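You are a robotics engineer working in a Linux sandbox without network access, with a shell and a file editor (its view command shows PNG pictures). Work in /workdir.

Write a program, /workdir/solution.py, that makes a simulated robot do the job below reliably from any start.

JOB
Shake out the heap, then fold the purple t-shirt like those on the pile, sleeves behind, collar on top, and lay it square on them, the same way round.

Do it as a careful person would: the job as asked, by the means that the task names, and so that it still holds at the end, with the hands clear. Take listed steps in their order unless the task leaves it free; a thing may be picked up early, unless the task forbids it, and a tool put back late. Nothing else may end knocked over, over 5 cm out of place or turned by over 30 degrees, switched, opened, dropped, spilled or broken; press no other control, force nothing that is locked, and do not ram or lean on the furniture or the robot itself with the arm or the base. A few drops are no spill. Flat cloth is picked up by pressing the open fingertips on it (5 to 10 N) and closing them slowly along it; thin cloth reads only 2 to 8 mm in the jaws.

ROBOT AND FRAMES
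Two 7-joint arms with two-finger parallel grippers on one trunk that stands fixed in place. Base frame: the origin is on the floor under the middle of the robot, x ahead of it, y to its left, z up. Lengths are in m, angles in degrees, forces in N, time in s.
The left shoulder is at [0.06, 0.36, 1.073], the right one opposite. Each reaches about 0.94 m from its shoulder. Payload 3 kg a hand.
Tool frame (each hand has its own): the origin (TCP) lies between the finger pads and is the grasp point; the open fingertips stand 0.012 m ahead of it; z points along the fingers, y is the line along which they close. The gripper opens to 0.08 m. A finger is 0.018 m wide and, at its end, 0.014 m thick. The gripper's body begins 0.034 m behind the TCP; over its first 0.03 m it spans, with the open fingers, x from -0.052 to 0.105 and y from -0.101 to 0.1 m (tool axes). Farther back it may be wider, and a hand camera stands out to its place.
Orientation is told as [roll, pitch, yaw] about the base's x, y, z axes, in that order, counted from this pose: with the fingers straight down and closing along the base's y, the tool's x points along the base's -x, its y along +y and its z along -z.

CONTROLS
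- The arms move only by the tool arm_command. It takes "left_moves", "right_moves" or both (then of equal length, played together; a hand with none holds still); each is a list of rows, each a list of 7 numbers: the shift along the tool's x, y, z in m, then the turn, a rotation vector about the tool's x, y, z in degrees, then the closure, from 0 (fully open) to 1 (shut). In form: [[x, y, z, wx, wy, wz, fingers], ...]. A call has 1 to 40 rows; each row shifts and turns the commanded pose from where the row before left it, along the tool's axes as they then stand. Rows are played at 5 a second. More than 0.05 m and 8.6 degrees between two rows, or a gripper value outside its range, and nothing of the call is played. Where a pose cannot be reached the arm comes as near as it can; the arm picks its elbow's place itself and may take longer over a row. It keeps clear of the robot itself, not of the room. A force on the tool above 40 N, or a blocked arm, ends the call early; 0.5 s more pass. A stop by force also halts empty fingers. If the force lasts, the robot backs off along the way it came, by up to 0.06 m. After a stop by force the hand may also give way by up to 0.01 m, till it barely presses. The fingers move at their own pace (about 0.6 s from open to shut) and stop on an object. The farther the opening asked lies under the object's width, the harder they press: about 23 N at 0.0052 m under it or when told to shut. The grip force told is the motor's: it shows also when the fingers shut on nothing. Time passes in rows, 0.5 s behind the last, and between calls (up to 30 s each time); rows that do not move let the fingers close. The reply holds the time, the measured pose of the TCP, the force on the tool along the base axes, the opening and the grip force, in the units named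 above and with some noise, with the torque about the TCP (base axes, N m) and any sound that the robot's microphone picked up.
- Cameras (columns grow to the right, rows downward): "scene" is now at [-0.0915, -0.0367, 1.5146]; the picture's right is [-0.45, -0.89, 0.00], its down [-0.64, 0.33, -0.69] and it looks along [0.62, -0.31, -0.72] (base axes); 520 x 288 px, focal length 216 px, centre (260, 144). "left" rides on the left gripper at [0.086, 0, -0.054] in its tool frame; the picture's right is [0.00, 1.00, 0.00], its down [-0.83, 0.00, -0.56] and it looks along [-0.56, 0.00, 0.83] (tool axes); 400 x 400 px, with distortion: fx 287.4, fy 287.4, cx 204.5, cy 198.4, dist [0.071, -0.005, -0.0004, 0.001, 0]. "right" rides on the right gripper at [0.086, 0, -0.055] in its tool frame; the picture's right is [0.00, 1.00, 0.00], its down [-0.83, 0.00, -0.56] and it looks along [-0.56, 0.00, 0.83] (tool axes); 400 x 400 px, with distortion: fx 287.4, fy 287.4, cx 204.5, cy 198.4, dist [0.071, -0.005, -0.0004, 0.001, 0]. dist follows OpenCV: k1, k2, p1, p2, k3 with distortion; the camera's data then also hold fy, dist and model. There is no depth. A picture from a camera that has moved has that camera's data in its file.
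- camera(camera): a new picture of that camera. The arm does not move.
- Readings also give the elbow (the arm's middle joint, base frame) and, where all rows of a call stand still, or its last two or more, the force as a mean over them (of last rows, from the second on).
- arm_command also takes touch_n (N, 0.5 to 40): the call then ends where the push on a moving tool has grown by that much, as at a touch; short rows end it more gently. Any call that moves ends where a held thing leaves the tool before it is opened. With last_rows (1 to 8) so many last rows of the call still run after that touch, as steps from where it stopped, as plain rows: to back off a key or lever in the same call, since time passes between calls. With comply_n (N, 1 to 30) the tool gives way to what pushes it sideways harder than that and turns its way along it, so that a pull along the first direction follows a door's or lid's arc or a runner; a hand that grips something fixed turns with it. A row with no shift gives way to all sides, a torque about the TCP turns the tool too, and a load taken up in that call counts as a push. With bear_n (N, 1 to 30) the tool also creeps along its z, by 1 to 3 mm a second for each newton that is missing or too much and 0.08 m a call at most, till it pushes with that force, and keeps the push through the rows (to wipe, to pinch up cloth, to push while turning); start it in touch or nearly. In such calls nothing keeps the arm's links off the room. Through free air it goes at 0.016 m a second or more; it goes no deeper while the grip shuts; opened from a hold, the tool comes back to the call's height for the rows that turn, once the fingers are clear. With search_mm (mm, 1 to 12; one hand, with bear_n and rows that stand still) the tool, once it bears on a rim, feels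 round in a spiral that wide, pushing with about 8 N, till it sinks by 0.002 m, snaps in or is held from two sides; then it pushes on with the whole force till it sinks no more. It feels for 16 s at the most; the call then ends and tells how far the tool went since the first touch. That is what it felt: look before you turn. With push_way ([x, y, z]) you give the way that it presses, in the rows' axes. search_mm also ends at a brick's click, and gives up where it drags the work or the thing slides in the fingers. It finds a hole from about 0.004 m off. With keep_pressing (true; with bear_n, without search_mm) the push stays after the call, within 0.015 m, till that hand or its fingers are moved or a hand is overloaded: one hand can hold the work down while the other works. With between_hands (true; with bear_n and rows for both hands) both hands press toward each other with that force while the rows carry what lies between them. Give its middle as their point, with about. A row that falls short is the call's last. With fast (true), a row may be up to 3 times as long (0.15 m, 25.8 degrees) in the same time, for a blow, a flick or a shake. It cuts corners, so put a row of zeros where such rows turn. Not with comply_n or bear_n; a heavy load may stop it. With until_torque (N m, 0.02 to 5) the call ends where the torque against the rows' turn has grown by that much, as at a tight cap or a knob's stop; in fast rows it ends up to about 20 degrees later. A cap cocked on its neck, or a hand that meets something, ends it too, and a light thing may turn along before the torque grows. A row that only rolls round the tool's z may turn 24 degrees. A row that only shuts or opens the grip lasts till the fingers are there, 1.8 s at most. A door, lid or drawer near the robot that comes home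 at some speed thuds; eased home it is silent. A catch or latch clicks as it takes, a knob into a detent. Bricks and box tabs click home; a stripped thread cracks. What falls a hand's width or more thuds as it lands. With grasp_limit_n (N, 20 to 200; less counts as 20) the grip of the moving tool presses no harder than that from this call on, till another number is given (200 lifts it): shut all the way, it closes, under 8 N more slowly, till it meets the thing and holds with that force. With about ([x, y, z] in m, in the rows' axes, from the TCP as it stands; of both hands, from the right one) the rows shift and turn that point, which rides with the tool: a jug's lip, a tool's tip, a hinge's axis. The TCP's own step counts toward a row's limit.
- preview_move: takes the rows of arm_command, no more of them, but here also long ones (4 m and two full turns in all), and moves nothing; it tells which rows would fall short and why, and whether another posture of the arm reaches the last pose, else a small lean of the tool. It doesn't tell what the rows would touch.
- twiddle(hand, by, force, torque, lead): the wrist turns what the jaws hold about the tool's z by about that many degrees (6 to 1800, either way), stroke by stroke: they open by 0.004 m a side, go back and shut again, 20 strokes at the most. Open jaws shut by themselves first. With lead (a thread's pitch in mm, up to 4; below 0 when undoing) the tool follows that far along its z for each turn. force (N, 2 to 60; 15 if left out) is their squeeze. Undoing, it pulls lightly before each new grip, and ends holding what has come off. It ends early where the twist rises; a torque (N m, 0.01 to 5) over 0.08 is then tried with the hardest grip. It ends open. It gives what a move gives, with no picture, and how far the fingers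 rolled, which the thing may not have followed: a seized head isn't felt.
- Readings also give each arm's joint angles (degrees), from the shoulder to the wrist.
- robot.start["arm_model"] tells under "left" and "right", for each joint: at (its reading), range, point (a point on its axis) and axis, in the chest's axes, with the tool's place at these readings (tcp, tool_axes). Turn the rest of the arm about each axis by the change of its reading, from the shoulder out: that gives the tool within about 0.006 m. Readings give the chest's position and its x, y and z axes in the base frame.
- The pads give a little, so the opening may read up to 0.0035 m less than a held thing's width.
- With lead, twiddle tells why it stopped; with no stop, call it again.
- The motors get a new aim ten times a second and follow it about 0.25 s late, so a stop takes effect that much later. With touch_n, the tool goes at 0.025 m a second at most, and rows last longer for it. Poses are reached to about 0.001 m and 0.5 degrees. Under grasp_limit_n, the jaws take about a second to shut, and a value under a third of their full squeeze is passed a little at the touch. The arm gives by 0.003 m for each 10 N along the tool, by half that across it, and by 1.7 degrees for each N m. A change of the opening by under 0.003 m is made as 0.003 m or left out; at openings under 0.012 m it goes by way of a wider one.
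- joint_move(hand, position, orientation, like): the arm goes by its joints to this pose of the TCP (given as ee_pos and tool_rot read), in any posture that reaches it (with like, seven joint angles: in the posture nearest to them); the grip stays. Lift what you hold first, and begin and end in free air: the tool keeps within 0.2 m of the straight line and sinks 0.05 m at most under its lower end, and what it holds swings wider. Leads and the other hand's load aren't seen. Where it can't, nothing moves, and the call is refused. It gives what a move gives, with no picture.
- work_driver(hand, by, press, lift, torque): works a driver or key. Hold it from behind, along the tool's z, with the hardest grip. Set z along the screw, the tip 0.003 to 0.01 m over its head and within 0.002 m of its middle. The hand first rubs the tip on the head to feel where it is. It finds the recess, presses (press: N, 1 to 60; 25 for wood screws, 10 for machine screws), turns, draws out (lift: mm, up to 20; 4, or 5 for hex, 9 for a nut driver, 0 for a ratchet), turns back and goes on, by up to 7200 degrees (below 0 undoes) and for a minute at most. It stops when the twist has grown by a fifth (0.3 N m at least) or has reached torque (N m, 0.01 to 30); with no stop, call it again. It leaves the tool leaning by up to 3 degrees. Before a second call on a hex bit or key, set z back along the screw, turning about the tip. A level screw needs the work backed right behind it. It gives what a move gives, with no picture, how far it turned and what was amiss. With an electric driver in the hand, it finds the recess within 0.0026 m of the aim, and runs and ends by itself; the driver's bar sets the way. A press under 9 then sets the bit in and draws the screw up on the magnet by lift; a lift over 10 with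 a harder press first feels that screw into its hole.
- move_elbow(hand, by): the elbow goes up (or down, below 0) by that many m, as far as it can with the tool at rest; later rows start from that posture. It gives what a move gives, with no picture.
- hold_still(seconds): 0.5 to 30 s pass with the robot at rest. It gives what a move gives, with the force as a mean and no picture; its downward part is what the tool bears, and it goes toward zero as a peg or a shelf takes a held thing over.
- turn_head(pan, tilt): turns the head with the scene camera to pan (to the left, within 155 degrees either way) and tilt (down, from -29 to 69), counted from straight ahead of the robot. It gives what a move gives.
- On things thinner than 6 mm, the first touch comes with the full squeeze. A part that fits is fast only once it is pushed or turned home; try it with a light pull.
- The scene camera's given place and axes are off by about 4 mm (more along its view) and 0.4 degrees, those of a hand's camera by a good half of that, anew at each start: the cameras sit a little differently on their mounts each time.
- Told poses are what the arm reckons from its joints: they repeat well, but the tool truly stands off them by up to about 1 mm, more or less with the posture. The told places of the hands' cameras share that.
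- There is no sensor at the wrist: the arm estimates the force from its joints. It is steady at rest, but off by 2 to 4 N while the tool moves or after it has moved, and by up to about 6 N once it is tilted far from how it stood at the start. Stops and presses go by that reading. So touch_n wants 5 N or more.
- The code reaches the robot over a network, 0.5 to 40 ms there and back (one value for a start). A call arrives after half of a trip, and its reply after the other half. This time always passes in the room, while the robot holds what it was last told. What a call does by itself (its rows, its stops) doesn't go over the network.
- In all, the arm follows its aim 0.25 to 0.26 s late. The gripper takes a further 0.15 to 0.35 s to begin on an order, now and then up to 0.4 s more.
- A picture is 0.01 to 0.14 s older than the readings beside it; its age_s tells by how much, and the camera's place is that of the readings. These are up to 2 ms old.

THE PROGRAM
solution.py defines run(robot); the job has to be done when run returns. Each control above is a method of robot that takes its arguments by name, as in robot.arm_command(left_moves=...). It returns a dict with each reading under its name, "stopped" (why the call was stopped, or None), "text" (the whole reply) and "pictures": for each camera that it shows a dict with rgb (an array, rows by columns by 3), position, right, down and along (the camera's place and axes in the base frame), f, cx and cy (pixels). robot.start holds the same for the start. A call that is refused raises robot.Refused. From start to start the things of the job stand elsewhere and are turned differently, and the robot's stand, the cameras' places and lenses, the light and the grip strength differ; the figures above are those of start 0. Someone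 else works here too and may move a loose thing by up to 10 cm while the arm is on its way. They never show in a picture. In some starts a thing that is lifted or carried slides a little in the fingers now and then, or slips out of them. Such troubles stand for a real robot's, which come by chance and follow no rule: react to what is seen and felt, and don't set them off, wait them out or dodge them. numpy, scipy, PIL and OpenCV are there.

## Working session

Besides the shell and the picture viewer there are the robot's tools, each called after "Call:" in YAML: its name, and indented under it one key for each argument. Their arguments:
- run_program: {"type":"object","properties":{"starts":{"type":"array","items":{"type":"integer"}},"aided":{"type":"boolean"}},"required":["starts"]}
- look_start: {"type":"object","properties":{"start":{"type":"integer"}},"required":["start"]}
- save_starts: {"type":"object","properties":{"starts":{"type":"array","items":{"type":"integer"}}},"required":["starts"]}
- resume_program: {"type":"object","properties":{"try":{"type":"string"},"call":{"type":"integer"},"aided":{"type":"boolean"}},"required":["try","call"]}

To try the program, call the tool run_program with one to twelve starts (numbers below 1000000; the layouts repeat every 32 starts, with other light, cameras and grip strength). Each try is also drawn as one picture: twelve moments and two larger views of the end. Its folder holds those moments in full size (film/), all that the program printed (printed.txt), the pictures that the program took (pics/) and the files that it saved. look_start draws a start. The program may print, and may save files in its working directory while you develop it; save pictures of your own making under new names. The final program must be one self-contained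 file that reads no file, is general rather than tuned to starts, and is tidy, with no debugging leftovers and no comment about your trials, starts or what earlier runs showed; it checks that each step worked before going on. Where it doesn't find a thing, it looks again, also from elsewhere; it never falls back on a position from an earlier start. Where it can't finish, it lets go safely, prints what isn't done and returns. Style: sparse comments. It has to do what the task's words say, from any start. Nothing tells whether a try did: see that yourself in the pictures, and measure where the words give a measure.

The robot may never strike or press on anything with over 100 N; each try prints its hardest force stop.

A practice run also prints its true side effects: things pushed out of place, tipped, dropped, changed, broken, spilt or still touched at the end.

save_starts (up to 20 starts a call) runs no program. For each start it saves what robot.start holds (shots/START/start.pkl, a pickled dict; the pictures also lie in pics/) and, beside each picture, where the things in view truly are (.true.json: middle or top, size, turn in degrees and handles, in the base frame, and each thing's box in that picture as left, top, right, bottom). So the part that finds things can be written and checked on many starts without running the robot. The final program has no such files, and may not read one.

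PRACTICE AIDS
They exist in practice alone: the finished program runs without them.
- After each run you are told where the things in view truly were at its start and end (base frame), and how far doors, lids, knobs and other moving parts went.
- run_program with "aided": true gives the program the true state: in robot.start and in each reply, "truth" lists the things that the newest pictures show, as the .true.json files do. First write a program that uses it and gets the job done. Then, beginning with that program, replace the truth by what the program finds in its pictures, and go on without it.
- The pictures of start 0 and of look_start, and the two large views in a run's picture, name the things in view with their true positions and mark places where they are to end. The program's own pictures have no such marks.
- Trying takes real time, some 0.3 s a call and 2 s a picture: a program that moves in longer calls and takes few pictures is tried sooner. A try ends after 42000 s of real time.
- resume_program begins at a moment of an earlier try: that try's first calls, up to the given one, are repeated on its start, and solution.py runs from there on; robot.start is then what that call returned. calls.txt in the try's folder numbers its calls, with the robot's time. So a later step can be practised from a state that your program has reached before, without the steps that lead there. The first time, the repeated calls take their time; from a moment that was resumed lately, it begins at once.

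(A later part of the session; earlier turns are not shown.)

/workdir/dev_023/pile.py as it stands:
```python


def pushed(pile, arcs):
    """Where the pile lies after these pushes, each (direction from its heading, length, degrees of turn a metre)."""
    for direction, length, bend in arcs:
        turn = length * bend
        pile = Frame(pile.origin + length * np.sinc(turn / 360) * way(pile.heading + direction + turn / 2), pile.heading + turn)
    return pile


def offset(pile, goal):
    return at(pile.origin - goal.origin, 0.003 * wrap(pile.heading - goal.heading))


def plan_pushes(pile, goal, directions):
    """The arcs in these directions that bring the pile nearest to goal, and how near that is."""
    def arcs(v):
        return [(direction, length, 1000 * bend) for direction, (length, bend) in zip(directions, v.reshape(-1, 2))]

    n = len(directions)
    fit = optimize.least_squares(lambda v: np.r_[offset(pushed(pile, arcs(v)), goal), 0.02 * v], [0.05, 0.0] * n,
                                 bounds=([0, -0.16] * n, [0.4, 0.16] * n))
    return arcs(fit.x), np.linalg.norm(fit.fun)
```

View /workdir/runs/024_start27/film.png

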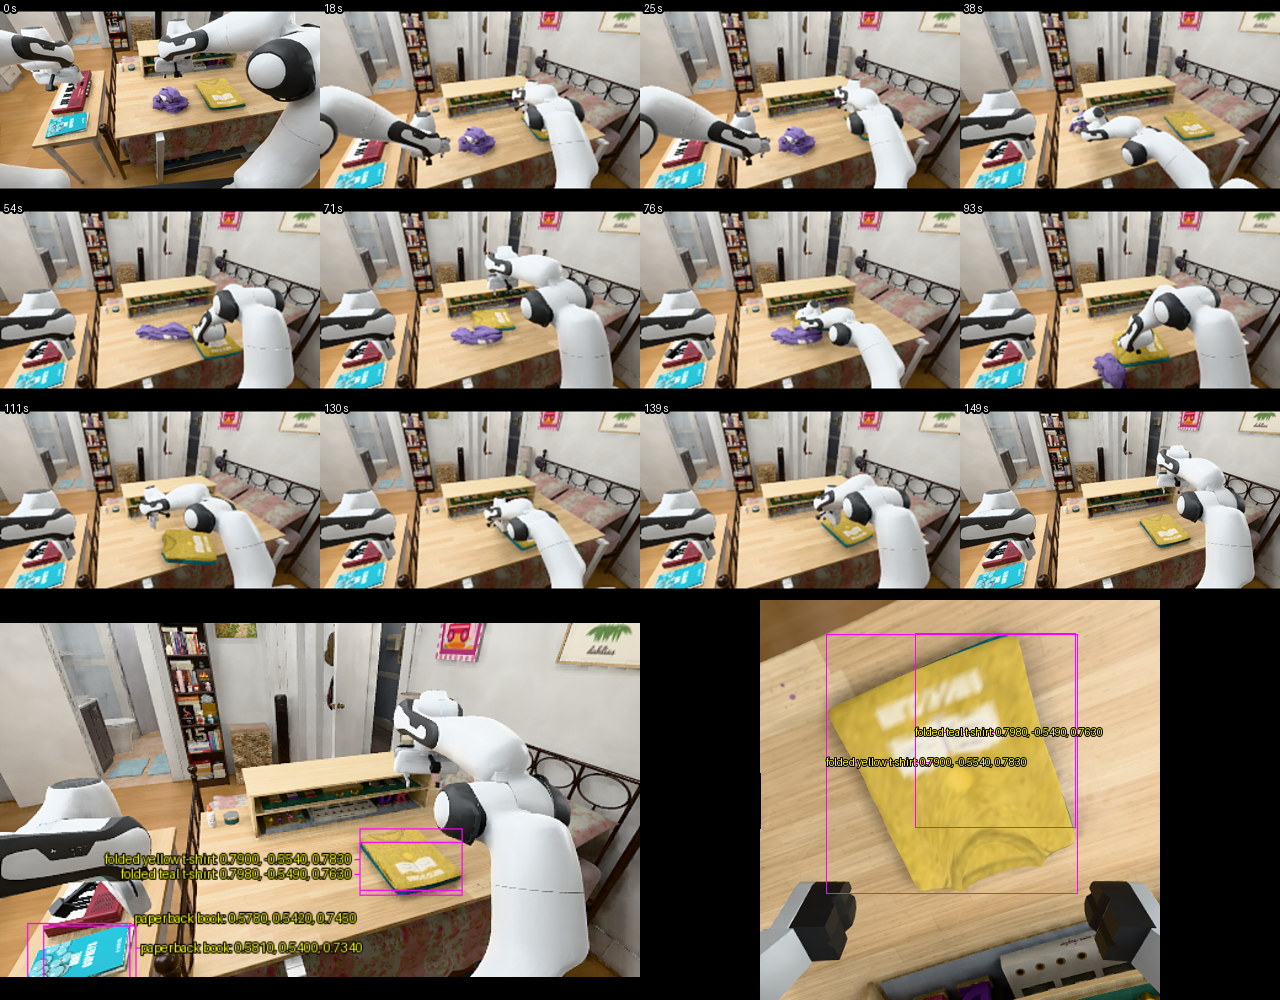

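```bash
cd /workdir && wc -l dev/*.py && cat dev/base.py dev/vis.py
```

```text
   255 dev/base.py
   187 dev/base_old.py
    16 dev/col.py
    43 dev/dbg.py
    19 dev/e1.py
    59 dev/e2.py
    37 dev/e3.py
    12 dev/e4.py
   151 dev/e5.py
    31 dev/e6.py
   528 dev/job.py
   417 dev/job_old.py
    49 dev/pile.py
    83 dev/shirt.py
   103 dev/vis.py
    15 dev/x1.py
    37 dev/x2.py
    31 dev/x3.py
    26 dev/x4.py
    21 dev/x5.py
  2120 total
import contextlib

import cv2
import numpy as np
from scipy import ndimage, optimize
from scipy.spatial.transform import Rotation as Rot

HANDS = ("left", "right")
OTHER = {"left": "right", "right": "left"}
SIDE = {"left": 1.0, "right": -1.0}
SHOULDER = {h: np.array([0.06, 0.36 * SIDE[h], 1.073]) for h in HANDS}
DOWN = np.diag([-1.0, 1.0, -1.0])
UP = np.array([0.0, 0.0, 1.0])
TIP = 0.012
CELL = 0.002
REACH = 0.695
PILE = np.array([0.345, 0.275])
BEND = (300, 260)
PALM = np.array([(x, y, -0.034) for x, side in ((-0.052, 0.025), (-0.03, 0.101), (0.03, 0.101), (0.07, 0.025), (0.105, 0.025))
                 for y in np.linspace(-side, side, 9)])


class Trouble(Exception):
    pass


def unit(v):
    v = np.asarray(v, float)
    return v / (np.linalg.norm(v) + 1e-12)


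def at(xy, z):
    return np.array([xy[0], xy[1], z], float)


def way(degrees):
    return np.array([np.cos(np.radians(degrees)), np.sin(np.radians(degrees))])


def bearing(v):
    return float(np.degrees(np.arctan2(v[1], v[0])))


def wrap(degrees):
    return (degrees + 180.0) % 360.0 - 180.0


def rpy(roll=0, pitch=0, yaw=0):
    return Rot.from_euler("xyz", [roll, pitch, yaw], degrees=True).as_matrix() @ DOWN


def aim(heading, tilt=0.0, roll=0.0):
    """Fingers raised by tilt from straight down toward heading, then rolled about themselves."""
    return Rot.from_euler("zyz", [roll, -tilt, heading], degrees=True).as_matrix() @ DOWN


def azimuth(hand, p):
    return bearing(np.asarray(p)[:2] - SHOULDER[hand][:2])


def stretch(hand, p, R):
    """Distance from the shoulder to the wrist for this pose of the tool."""
    v = np.asarray(p) - 0.207 * R[..., 2] - SHOULDER[hand]
    along = np.sum(v * R[..., 2], -1)
    return np.hypot(along, np.sqrt(abs(np.sum(v * v, -1) - along ** 2)) - 0.088)


def lean(hand, p, R, reach=REACH):
    """R, leant outward from the shoulder as little as brings p within reach."""
    if stretch(hand, p, R) <= reach:
        return R
    axis = at(way(azimuth(hand, p) - 90), 0)
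    options = Rot.from_rotvec(np.radians(np.arange(110))[:, None] * axis).as_matrix() @ R
    lengths = stretch(hand, p, options)
    return options[np.argmax((lengths <= reach) | (np.diff(lengths, append=9) > -0.0003))]


def wrist_turn(hand, p, heading):
    """How far this heading turns the last joint from the middle of its range."""
    return wrap(heading - azimuth(hand, p) + 45 * SIDE[hand])


def to_angles(hand, p, R):
    """The swing of the fingers from straight down (two numbers) and their heading, unwrapped for the wrist."""
    swing = unit(np.cross(-UP, R[:, 2])) * np.degrees(np.arccos(np.clip(-R[2, 2], -1, 1)))
    heading = bearing(-Rot.from_rotvec(-swing, degrees=True).apply(R[:, 0]))
    return at(swing, wrist_turn(hand, p, heading) + azimuth(hand, p) - 45 * SIDE[hand])


def from_angles(angles):
    return Rot.from_rotvec(at(angles, 0), degrees=True).as_matrix() @ aim(angles[2])


class Frame:
    """Level axes: the first runs along heading, the second to the right of it."""

    def __init__(self, origin, heading):
        self.origin, self.heading = np.asarray(origin, float)[:2], heading
        self.axes = np.array([way(heading), way(heading - 90)])

    def place(self, points):
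        return self.origin + np.asarray(points, float) @ self.axes

    def local(self, points):
        return (np.asarray(points, float)[..., :2] - self.origin) @ self.axes.T


def project(pic, points):
    d = np.asarray(points, float) - pic["position"]
    z = np.maximum(d @ pic["along"], 1e-3)
    x, y = d @ pic["right"] / z, d @ pic["down"] / z
    if "dist" in pic:
        k1, k2, p1, p2, _ = pic["dist"]
        r = np.minimum(x * x + y * y, 3.0)
        k = 1 + k1 * r + k2 * r * r
        x, y = x * k + 2 * p1 * x * y + p2 * (r + 2 * x * x), y * k + p1 * (r + 2 * y * y) + 2 * p2 * x * y
    return np.stack([pic["cx"] + pic["f"] * x, pic["cy"] + pic.get("fy", pic["f"]) * y], -1)


def rays(pic, pixels):
    uv = np.asarray(pixels, float).reshape(-1, 1, 2)
    K = np.array([[pic["f"], 0, pic["cx"]], [0, pic.get("fy", pic["f"]), pic["cy"]], [0, 0, 1]])
    n = cv2.undistortPoints(uv, K, np.asarray(pic.get("dist", np.zeros(5)), float)).reshape(-1, 2)
    d = n[:, :1] * pic["right"] + n[:, 1:] * pic["down"] + pic["along"]
    return d / np.linalg.norm(d, axis=1, keepdims=True)


def on_plane(pic, pixels, point, normal=UP):
    d = rays(pic, pixels)
    return pic["position"] + d * (np.dot(point - pic["position"], normal) / (d @ normal))[:, None]


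def purple(rgb):
    r, g, b = np.moveaxis(cv2.GaussianBlur(rgb, (3, 3), 0).astype(np.float32) + 4, -1, 0)
    return (b > 1.13 * g) & (r > 0.98 * g) & (r < 1.15 * b)


def largest(mask):
    labels, n = ndimage.label(mask)
    if n == 0:
        return mask
    return labels == 1 + np.argmax(np.bincount(labels.ravel())[1:])


def pixels(mask):
    return np.argwhere(mask)[:, ::-1].astype(float)


class Arms:
    def __init__(self, robot):
        self.robot = robot
        self.state = dict(robot.start)
        self.closure = {h: 1.0 if self.width(h) < 0.025 else 1 - self.width(h) / 0.08 for h in HANDS}

    def note(self, reply):
        self.state.update(reply)
        return reply

    def pos(self, hand):
        return np.array(self.state[hand + "_ee_pos"], float)

    def rot(self, hand):
        return rpy(*self.state[hand + "_tool_rot"])

    def width(self, hand):
        return self.state[hand + "_width"]

    def span(self):
        return np.linalg.norm(self.pos("left") - self.pos("right"))

    def force(self, hand):
        return np.array(self.state[hand + "_contact_force"], float)

    def look(self, camera):
        pic = dict(self.note(self.robot.camera(camera=camera))["pictures"][camera])
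        if camera in HANDS:
            pic["fingers"] = finger_corners(self.pos(camera), self.rot(camera), self.width(camera))
        return pic

    def play(self, tracks, **options):
        """Plays a list of (position, rotation, closure) for each hand, five a second, and checks the arrival."""
        rows = {}
        for hand, track in tracks.items():
            p, R = self.pos(hand), self.rot(hand)
            rows[hand] = []
            for q, S, closure in track:
                turn = Rot.from_matrix(R.T @ S).as_rotvec(degrees=True)
                rows[hand].append([*map(float, R.T @ (q - p)), *map(float, turn), float(np.clip(closure, 0, 1))])
                if np.linalg.norm(q - p) > 0.049 or np.linalg.norm(turn) > 8.5:
                    options["fast"] = True
                p, R = q, S
                self.closure[hand] = closure
        for i in range(0, len(next(iter(rows.values()))), 40):
            reply = self.note(self.robot.arm_command(**{h + "_moves": r[i:i + 40] for h, r in rows.items()}, **options))
            if "touch_n" in options:
                return reply
            if reply["stopped"]:
                raise Trouble(reply["stopped"])
            for hand, track in tracks.items():
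                miss = self.pos(hand) - track[:i + 40][-1][0]
                if np.linalg.norm(miss) > (0.05 if "bear_n" in options else 0.025):
                    raise Trouble(f"the {hand} hand fell short")
        return reply

    def path(self, *legs, **options):
        """Each leg gives (position, rotation, closure) for its hands; what is left out stays."""
        hands = [h for h in HANDS if any(h in leg for leg in legs)]
        now = {h: (self.pos(h), self.rot(h), self.closure[h]) for h in hands}
        tracks = {h: [] for h in hands}
        for leg in legs:
            count, ends = leg.get("rows", 1), {}
            for h in hands:
                goal = [old if new is None else new for old, new in zip(now[h], [*leg.get(h, ()), None, None, None])]
                ends[h] = [np.r_[p, to_angles(h, p, R), c] for p, R, c in (now[h], goal)]
                change = ends[h][1] - ends[h][0]
                count = max(count, 5 * np.linalg.norm(change[:3]) / leg.get("speed", 0.4),
                            5 * np.linalg.norm(change[3:6]) / leg.get("spin", 75.0))
            share = np.linspace(0, 1, int(np.ceil(count)) + 1)[1:]
            eased = share - leg.get("ease", 0.6) * np.sin(2 * np.pi * share) / (2 * np.pi)
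            for h, (first, last) in ends.items():
                tracks[h] += [(v[:3], lean(h, v[:3], from_angles(v[3:6]), REACH + 0.012), v[6])
                              for v in first + eased[:, None] * (last - first)]
                now[h] = tracks[h][-1]
        return self.play(tracks, **options)

    def raise_elbows(self):
        """Brings back an elbow that has swung out to the side."""
        for hand in HANDS:
            wrist = self.pos(hand) - 0.207 * self.rot(hand)[:, 2]
            if abs((self.state[hand + "_elbow"] - SHOULDER[hand])[:2] @ way(azimuth(hand, wrist) + 90)) > 0.09:
                try:
                    self.note(self.robot.move_elbow(hand=hand, by=0.3))
                except self.robot.Refused:
                    dbg("elbow refused", sys.exc_info()[1])  #D
                    pass

    def unwind(self, hand, swing=0):
        """Gives an empty arm its plain posture back, the upper arm twisted outward by swing."""
        angles = self.state[hand + "_joint angles"]
        if abs(angles[2] - swing) > 22:
            like = [-SIDE[hand] * azimuth(hand, self.pos(hand)) - swing, 0, swing, angles[3], 0, *angles[5:]]
            try:
                self.note(self.robot.joint_move(hand=hand, position=self.state[hand + "_ee_pos"],
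                                                orientation=self.state[hand + "_tool_rot"], like=like))
            except self.robot.Refused:
                dbg("unwind refused", sys.exc_info()[1])  #D
                pass

    def move(self, **leg):
        return self.path(leg)

    def grip(self, hands, closures, **options):
        """Steps the fingers through the closures; the tool rocks a little so that no row waits for them."""
        return self.play({h: [(self.pos(h) + 0.001 * self.rot(h)[:, 0] * ((i + 1) % 2), self.rot(h), c)
                              for i, c in enumerate(closures)] for h in hands}, **options)


class Sheet:
    """A picture redrawn on a plane: cell (row, column) lies at origin + (row * rows + column * columns) * CELL."""

    def __init__(self, pic, origin, rows, columns, size):
        self.origin, self.axes = np.asarray(origin, float), np.array([rows, columns], float)
        cells = np.moveaxis(np.indices([int(s / CELL) for s in size]), 0, -1)
        self.uv = project(pic, self.place(cells)).astype(np.float32)
        self.rgb = self.draw(pic["rgb"])
        self.seen = self.draw(clear_view(pic).astype(np.uint8) * 255) > 250

    def draw(self, image):
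        return cv2.remap(image, self.uv[..., 0], self.uv[..., 1], cv2.INTER_LINEAR)

    def place(self, cells):
        return self.origin + np.asarray(cells) * CELL @ self.axes

    def cell(self, points):
        points = np.asarray(points, float)
        n = points.shape[-1]
        return (points - self.origin[:n]) @ self.axes[:, :n].T / CELL

    def points(self, mask):
        return self.place(np.argwhere(mask))

    def outline(self, mask):
        contours = cv2.findContours(mask.astype(np.uint8), cv2.RETR_EXTERNAL, cv2.CHAIN_APPROX_NONE)[0]
        return self.place(max(contours, key=len)[:, 0, ::-1])

    def sample(self, image, points):
        return ndimage.map_coordinates(image.astype(np.float32), np.moveaxis(self.cell(points), -1, 0), order=1, mode="nearest")


def clear_view(pic):
    seen = np.ones(pic["rgb"].shape[:2], np.uint8)
    seen[:3], seen[-3:], seen[:, :3], seen[:, -3:] = 0, 0, 0, 0
    for corners in pic.get("fingers", ()):
        cv2.fillConvexPoly(seen, cv2.convexHull(project(pic, corners).astype(np.int32)), 0)
    return seen > 0


def finger_corners(p, R, width):
    shape = np.array([(x, y, z) for x in (-0.012, 0.012) for z, ys in ((0.015, (-0.003, 0.017)), (-0.036, (0.003, 0.04)))
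                      for y in ys]) + [0, width / 2, 0]
    return [p + (shape * [1, s, 1]) @ R.T for s in (1, -1)]


def from_above(pic, z):
    return Sheet(pic, [1.15, 0.45, z], [-1, 0, 0], [0, -1, 0], (0.9, 1.6))


def fit_box(points, heading):
    """The tightest rectangle: a frame in its middle, turned as nearly to heading as it goes, and its size in that."""
    middle, _, angle = cv2.minAreaRect((points[:, :2] * 1000).astype(np.float32))
    box = Frame(np.array(middle) / 1000, heading + wrap(4 * (angle - heading)) / 4)
    return box, np.ptp(box.local(points), axis=0)


def find_table(pic, z):
    """The frame at the table's front left corner."""
    sheet = from_above(pic, z)
    tone = cv2.GaussianBlur(np.log(sheet.rgb.astype(np.float32) + 20), (0, 0), 1.5)
    step = np.hypot(*np.gradient(tone, axis=(0, 1))).max(-1)
    plain = ndimage.binary_erosion(sheet.seen & (step < 0.036), iterations=8)
    labels, count = ndimage.label(plain)
    ahead = sheet.place(np.moveaxis(np.indices(plain.shape), 0, -1))
    inner = labels[plain & (ahead[..., 0] > 0.52) & (ahead[..., 1] < 0.1) & ~purple(sheet.rgb)]
    if len(inner) < 1000:
        return None
    top = labels == np.argmax(np.bincount(inner))
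    border = top & ~ndimage.binary_erosion(top) & ndimage.binary_erosion(sheet.seen, iterations=14)
    normals = np.stack(np.gradient(ndimage.gaussian_filter(top.astype(np.float32), 3)), -1)[border]
    rim = sheet.points(border)[:, :2]
    best = None
    for heading in np.arange(-15, 15.1, 0.25):
        votes, corner = [], np.zeros(2)
        for outward in (way(heading + 180), way(heading + 90)):
            facing = normals @ outward > 0.9 * np.linalg.norm(normals, axis=1)
            counts, edges = np.histogram(rim[facing] @ outward, np.arange(-1, 1, CELL))
            counts = ndimage.gaussian_filter1d(counts.astype(float), 1.0)
            votes.append(counts.max())
            corner += outward * (edges[np.argmax(counts)] + 11 * CELL)
        if best is None or sum(votes) > sum(best[0]):
            best = votes, corner, heading
    return Frame(*best[1:]) if min(best[0]) > 10 else None


def find_pile(pic, z, heading, topped=False):
    """The frame of the pile, which is topped once the purple shirt lies on it."""
    sheet = from_above(pic, z)
    r, g, b = np.moveaxis(np.log(cv2.GaussianBlur(sheet.rgb, (0, 0), 1.0).astype(np.float32) + 8), -1, 0)
    yellow = g - b
    wood = np.percentile(yellow[sheet.seen & ~purple(sheet.rgb)], 35)
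    mask = sheet.seen & (yellow > wood + 0.36) & (r - g < 0.5 * yellow) & (r > g - 0.1) & (g > np.median(g[sheet.seen]) - 0.4)
    if topped:
        mask = ndimage.binary_closing(mask | sheet.seen & purple(sheet.rgb), iterations=3)
    mask = largest(ndimage.binary_opening(ndimage.binary_fill_holes(mask), iterations=3))
    if mask.sum() * CELL ** 2 < 0.04:
        return None
    pile, size = fit_box(sheet.outline(mask), heading)
    dbg("pile", pile, size)  #D
    return pile if abs(size - PILE).max() < (0.08 if topped else 0.03) else None
```

```bash
cd /workdir && cat dev/shirt.py dev/pile.py dev/dbg.py build.sh ed.py
```

```text
# The flat shirt, as (across from its middle line, up from its hem).
HEM, CUFF, NECK = np.array([0.233, 0.0]), np.array([0.345, 0.522]), np.array([0.074, 0.672])
HALF = np.array([HEM, (0.233, 0.395), (0.275, 0.378), CUFF, (0.088, 0.654), NECK, (0.04, 0.652)])
PATTERN = np.vstack([HALF, HALF[::-1] * [-1, 1]])
RIM = np.vstack([np.linspace(p, q, int(np.linalg.norm(q - p) / 0.02), endpoint=False)
                 for p, q in zip(PATTERN, np.roll(PATTERN, -1, 0))])
FOLD = 0.138


def upright(pic, a, b):
    """The picture on the upright plane through a and b; columns run from a toward b."""
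    along = unit(at(b - a, 0))
    return Sheet(pic, (a + b) / 2 - 0.55 * along, -UP, along, (0.9, 1.1))


def cloth(sheet):
    mask = largest(ndimage.binary_opening(purple(sheet.rgb) & sheet.seen, iterations=2))
    if mask.sum() * CELL ** 2 < 0.003:
        raise Trouble("the shirt is not in view")
    return mask


def best_corner(sheet, merit):
    """The point of the shirt's outline, and the way inward there, that merit(points, inward, sharpness) likes best."""
    mask = ndimage.binary_fill_holes(cloth(sheet))
    points = sheet.outline(mask)[:, :2]
    points = points[sheet.sample(ndimage.binary_erosion(sheet.seen, iterations=6), points) > 0.5]
    if not len(points):
        raise Trouble("no edge of the shirt is in view")
    soft = cv2.GaussianBlur(mask.astype(np.float32), (0, 0), 0.016 / CELL)
    inward = np.stack([sheet.sample(g, points) for g in np.gradient(soft)], -1) @ sheet.axes[:, :2]
    inward /= np.linalg.norm(inward, axis=1, keepdims=True) + 1e-9
    best = np.argmax(merit(points, inward, 2 - 4 * sheet.sample(soft, points)))
    return points[best], inward[best]


class Hang:
    """The outline of a shirt that hangs taut between the hands, as (right of their middle, below them)."""

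    def __init__(self, mask, span):
        self.points, self.span = np.argwhere(ndimage.binary_fill_holes(mask))[:, ::-1] * CELL - [0.55, 0], span

    def corner(self, sideways=0.0):
        return self.points[np.argmax(self.points @ [sideways, 1])]

    def depth(self, from_left):
        return self.points[abs(self.points[:, 0] + self.span / 2 - from_left) < 0.005, 1].max(initial=0)

    def hold(self):
        """What the left and the right hand have hold of."""
        along, depth = self.corner()
        area = len(self.points) * CELL ** 2
        foot = np.ptp(self.points[self.points[:, 1] > depth - 0.08, 0])
        left, right = self.depth(0.12), self.depth(self.span - 0.12)
        dbg("hang", self.span, along, depth, area, foot, self.depth(0.05), left, right)  #D
        if 0.495 < depth < 0.58 and foot > 0.33 and area > 0.19:
            return "cuffs"
        if self.span > 0.67 and 0.345 < depth < 0.49 and area > 0.14:
            if left < 0.2:
                return "hem and far cuff"
            if right < 0.19:
                return "cuff and far hem"
        if 0.5 < self.span < 0.68 and depth > 0.44 and along > -0.02 and foot < 0.27 and area > 0.18:
            return "hem and shoulder" if depth < 0.58 and self.depth(0.06) > 0.33 else "pleated side"
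        return "tangle"


def fit_pattern(sheet, mask, guess, rim):
    """The frame near guess that puts these pattern points on the outline, and each one's distance outside it."""
    outside = (ndimage.distance_transform_edt(~mask) - ndimage.distance_transform_edt(mask)) * CELL

    def frame(v):
        return Frame(guess.origin + v[:2], guess.heading + 100 * v[2])

    def misses(v):
        return sheet.sample(outside, frame(v).place(rim))

    fits = [optimize.least_squares(misses, [x, y, 0], bounds=(-0.14, 0.14), loss="cauchy", f_scale=0.005, max_nfev=30)
            for x in (-0.02, 0.02) for y in (-0.03, 0.02, 0.07)]
    best = min(fits, key=lambda fit: fit.cost)
    return frame(best.x), best.fun


def pushed(middle, heading, side, length, bend):
    """The pile after a push toward side (counted from its heading) along an arc of bend degrees a metre."""
    turn = length * bend
    return middle + length * np.sinc(turn / 360) * way(heading + side + turn / 2), heading + turn


def push_point(middle, heading, side, bend, gap):
    """Where the fingers stand for that push: the tighter the arc, the farther from the middle of the edge."""
    depth, width = (np.where(side % 180 == turn, *PILE) for turn in (0, 90))
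    aside = np.clip(bend / 2500, 0.065 - width / 2, width / 2 - 0.065)
    return middle - (depth / 2 + 0.016 + gap) * way(heading + side) + aside * way(heading + side - 90)


def pile_miss(middle, heading, goal):
    """How far the pile's ends are from goal's; the collar's end counts most."""
    collar, fold = (np.linalg.norm((middle + u * way(heading)).T - goal.place([u, 0]), axis=-1) for u in (0.19, -0.19))
    return 0.75 * collar + 0.25 * fold


def plan_pushes(pile, goal, table, fence):
    """Up to three pushes (side, length, bend) toward goal that stay in reach, on the table and right of fence."""
    def pushes(plans):
        return [(90 * np.round(side) % 360, length * (length > 0.006), bend * np.where(np.round(side) % 2, *BEND))
                for side, length, bend in plans]

    def cost(plans):
        middle, heading, total = pile.origin[:, None], pile.heading, 0
        for side, length, bend in pushes(plans):
            for share in (0, 0.5, 1):
                pose = pushed(middle, heading, side, share * length, bend)
                fingers = push_point(*pose, side, bend, 0.035 * (share == 0)).T
                depth, across = table.local(pose[0].T).T
                left = across - [0.14, 0.18] @ abs(way(pose[1] - table.heading))
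                beyond = [np.linalg.norm(fingers - SHOULDER["right"][:2], axis=1) - 0.8, fence + 0.06 - table.local(fingers)[:, 1]]
                beyond += [0.085 - depth, depth - 0.37, fence - left] if share else []
                total += (length > 0) * (0.0007 + 3 * np.maximum(beyond, 0).sum(0))
            middle, heading = pose
            total += length * (0.01 + (bend / 2500) ** 2)
        return total + pile_miss(middle, heading, goal)

    random = np.random.default_rng(0)
    plans = random.uniform([[0], [0], [-1]], [[4], [0.6], [1]], (3, 3, 6000)) ** [[1], [2], [1]]
    for scatter in np.geomspace(0.3, 0.01, 40):
        best = plans[..., np.argsort(cost(plans))[:200]]
        change = random.normal(0, [[0.25], [0.2 * scatter], [2 * scatter]], (3, 3, 3000))
        plans = np.dstack([best, np.clip(best.repeat(15, -1) + change, [[-9], [0], [-1]], [[9], [0.4], [1]])])
    return [tuple(map(float, push)) for push in pushes(best[..., 0]) if push[1]]


import sys, time
LOG = open("trace.txt", "w")
def _f(x):
    if isinstance(x, Frame): return "Frame(%s,%.1f)" % (_f(x.origin), x.heading)
    if isinstance(x, dict): return "{" + ",".join("%s:%s" % (k, _f(v)) for k, v in x.items()) + "}"
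    if isinstance(x, (list, tuple, np.ndarray)): return "[" + ",".join(map(_f, x)) + "]"
    return "%.4g" % round(x, 4) if isinstance(x, (float, np.floating)) else str(x)
def dbg(*a):
    print("#", *map(_f, a), file=LOG, flush=True)
LAST = []
def snap(sheet):
    im = sheet.rgb[..., ::-1].copy(); im[~sheet.seen] //= 3
    LAST[:] = [sheet, im, "v%03d.jpg" % CALLS[0]]
    cv2.imwrite(LAST[2], im, [cv2.IMWRITE_JPEG_QUALITY, 95])
def mark(points, r=4):
    if not LAST: return
    for c in LAST[0].cell(np.array(points)[:, :2]): cv2.circle(LAST[1], (int(c[1]), int(c[0])), r, (0, 255, 0) if r > 1 else (0, 0, 255), 1)
    cv2.imwrite(LAST[2], LAST[1], [cv2.IMWRITE_JPEG_QUALITY, 95])
_note = Arms.note
CALLS = [0]
def _noted(self, reply):
    _note(self, reply); CALLS[0] += 1
    f, names = sys._getframe(1), []
    while f and f.f_code.co_name != "run":
        if f.f_code.co_name not in ("play", "path", "move", "<listcomp>"): names.append(f.f_code.co_name)
        f = f.f_back
    s = self.state
    if reply.get("pictures") and names[0] == "look":
        print("%d %.1f %s %s" % (CALLS[0], s["time"], "<".join(names[:3]), list(reply["pictures"])), file=LOG)
        for x in reply.get("truth", []):
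            if "purple" in x["name"]: print("    T", _f(x.get("own_corners")), _f(x.get("neck")), x.get("lies_open"), file=LOG)
            if "folded" in x["name"] and set(names) & {"see_pile"}: print("    P", x["name"][7], x["centre"], x["yaw"] + 90, file=LOG)
    else:
        print("%d %.1f %s" % (CALLS[0], s["time"], "<".join(names[:3])), time.strftime("%H:%M:%S"), reply.get("stopped") or "", file=LOG)
        for h in HANDS:
            print("    " + h[0], _f(s[h + "_ee_pos"]), _f(np.round(s[h + "_tool_rot"])), "F", _f(s[h + "_contact_force"]), "w", s[h + "_width"], s[h + "_grip_force"], "e", _f(np.round(s[h + "_elbow"], 2)), "q", _f(np.round(s[h + "_joint angles"])), file=LOG)
        for l in s["text"].split("\n"):
            if l and not l.startswith(("left_", "right_", "chest", "head", "time", "taken", "left joints allow", "right joints allow", "stopped")): print("    !", l, file=LOG)
    LOG.flush()
    return reply
Arms.note = _noted
#!/bin/bash
cd /workdir
if [ "$1" = final ]; then cat dev/base.py dev/vis.py dev/shirt.py dev/pile.py dev/job.py | grep -v '#D$' > solution.py
else cat dev/base.py dev/vis.py dev/shirt.py dev/pile.py dev/job.py dev/dbg.py $1 > solution.py; fi
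python3 -m py_compile solution.py
def swap(file, start, end, text):
    s=open(file).read(); a=s.index(start); b=s.index(end,a+1) if end else len(s)
    open(file,'w').write(s[:a]+text+s[b:])
def sub(file, old, new):
    s=open(file).read(); assert s.count(old)>=1,(old,s.count(old)); open(file,'w').write(s.replace(old,new))
J,B,V,S='dev/job.py','dev/base.py','dev/vis.py','dev/shirt.py'
```

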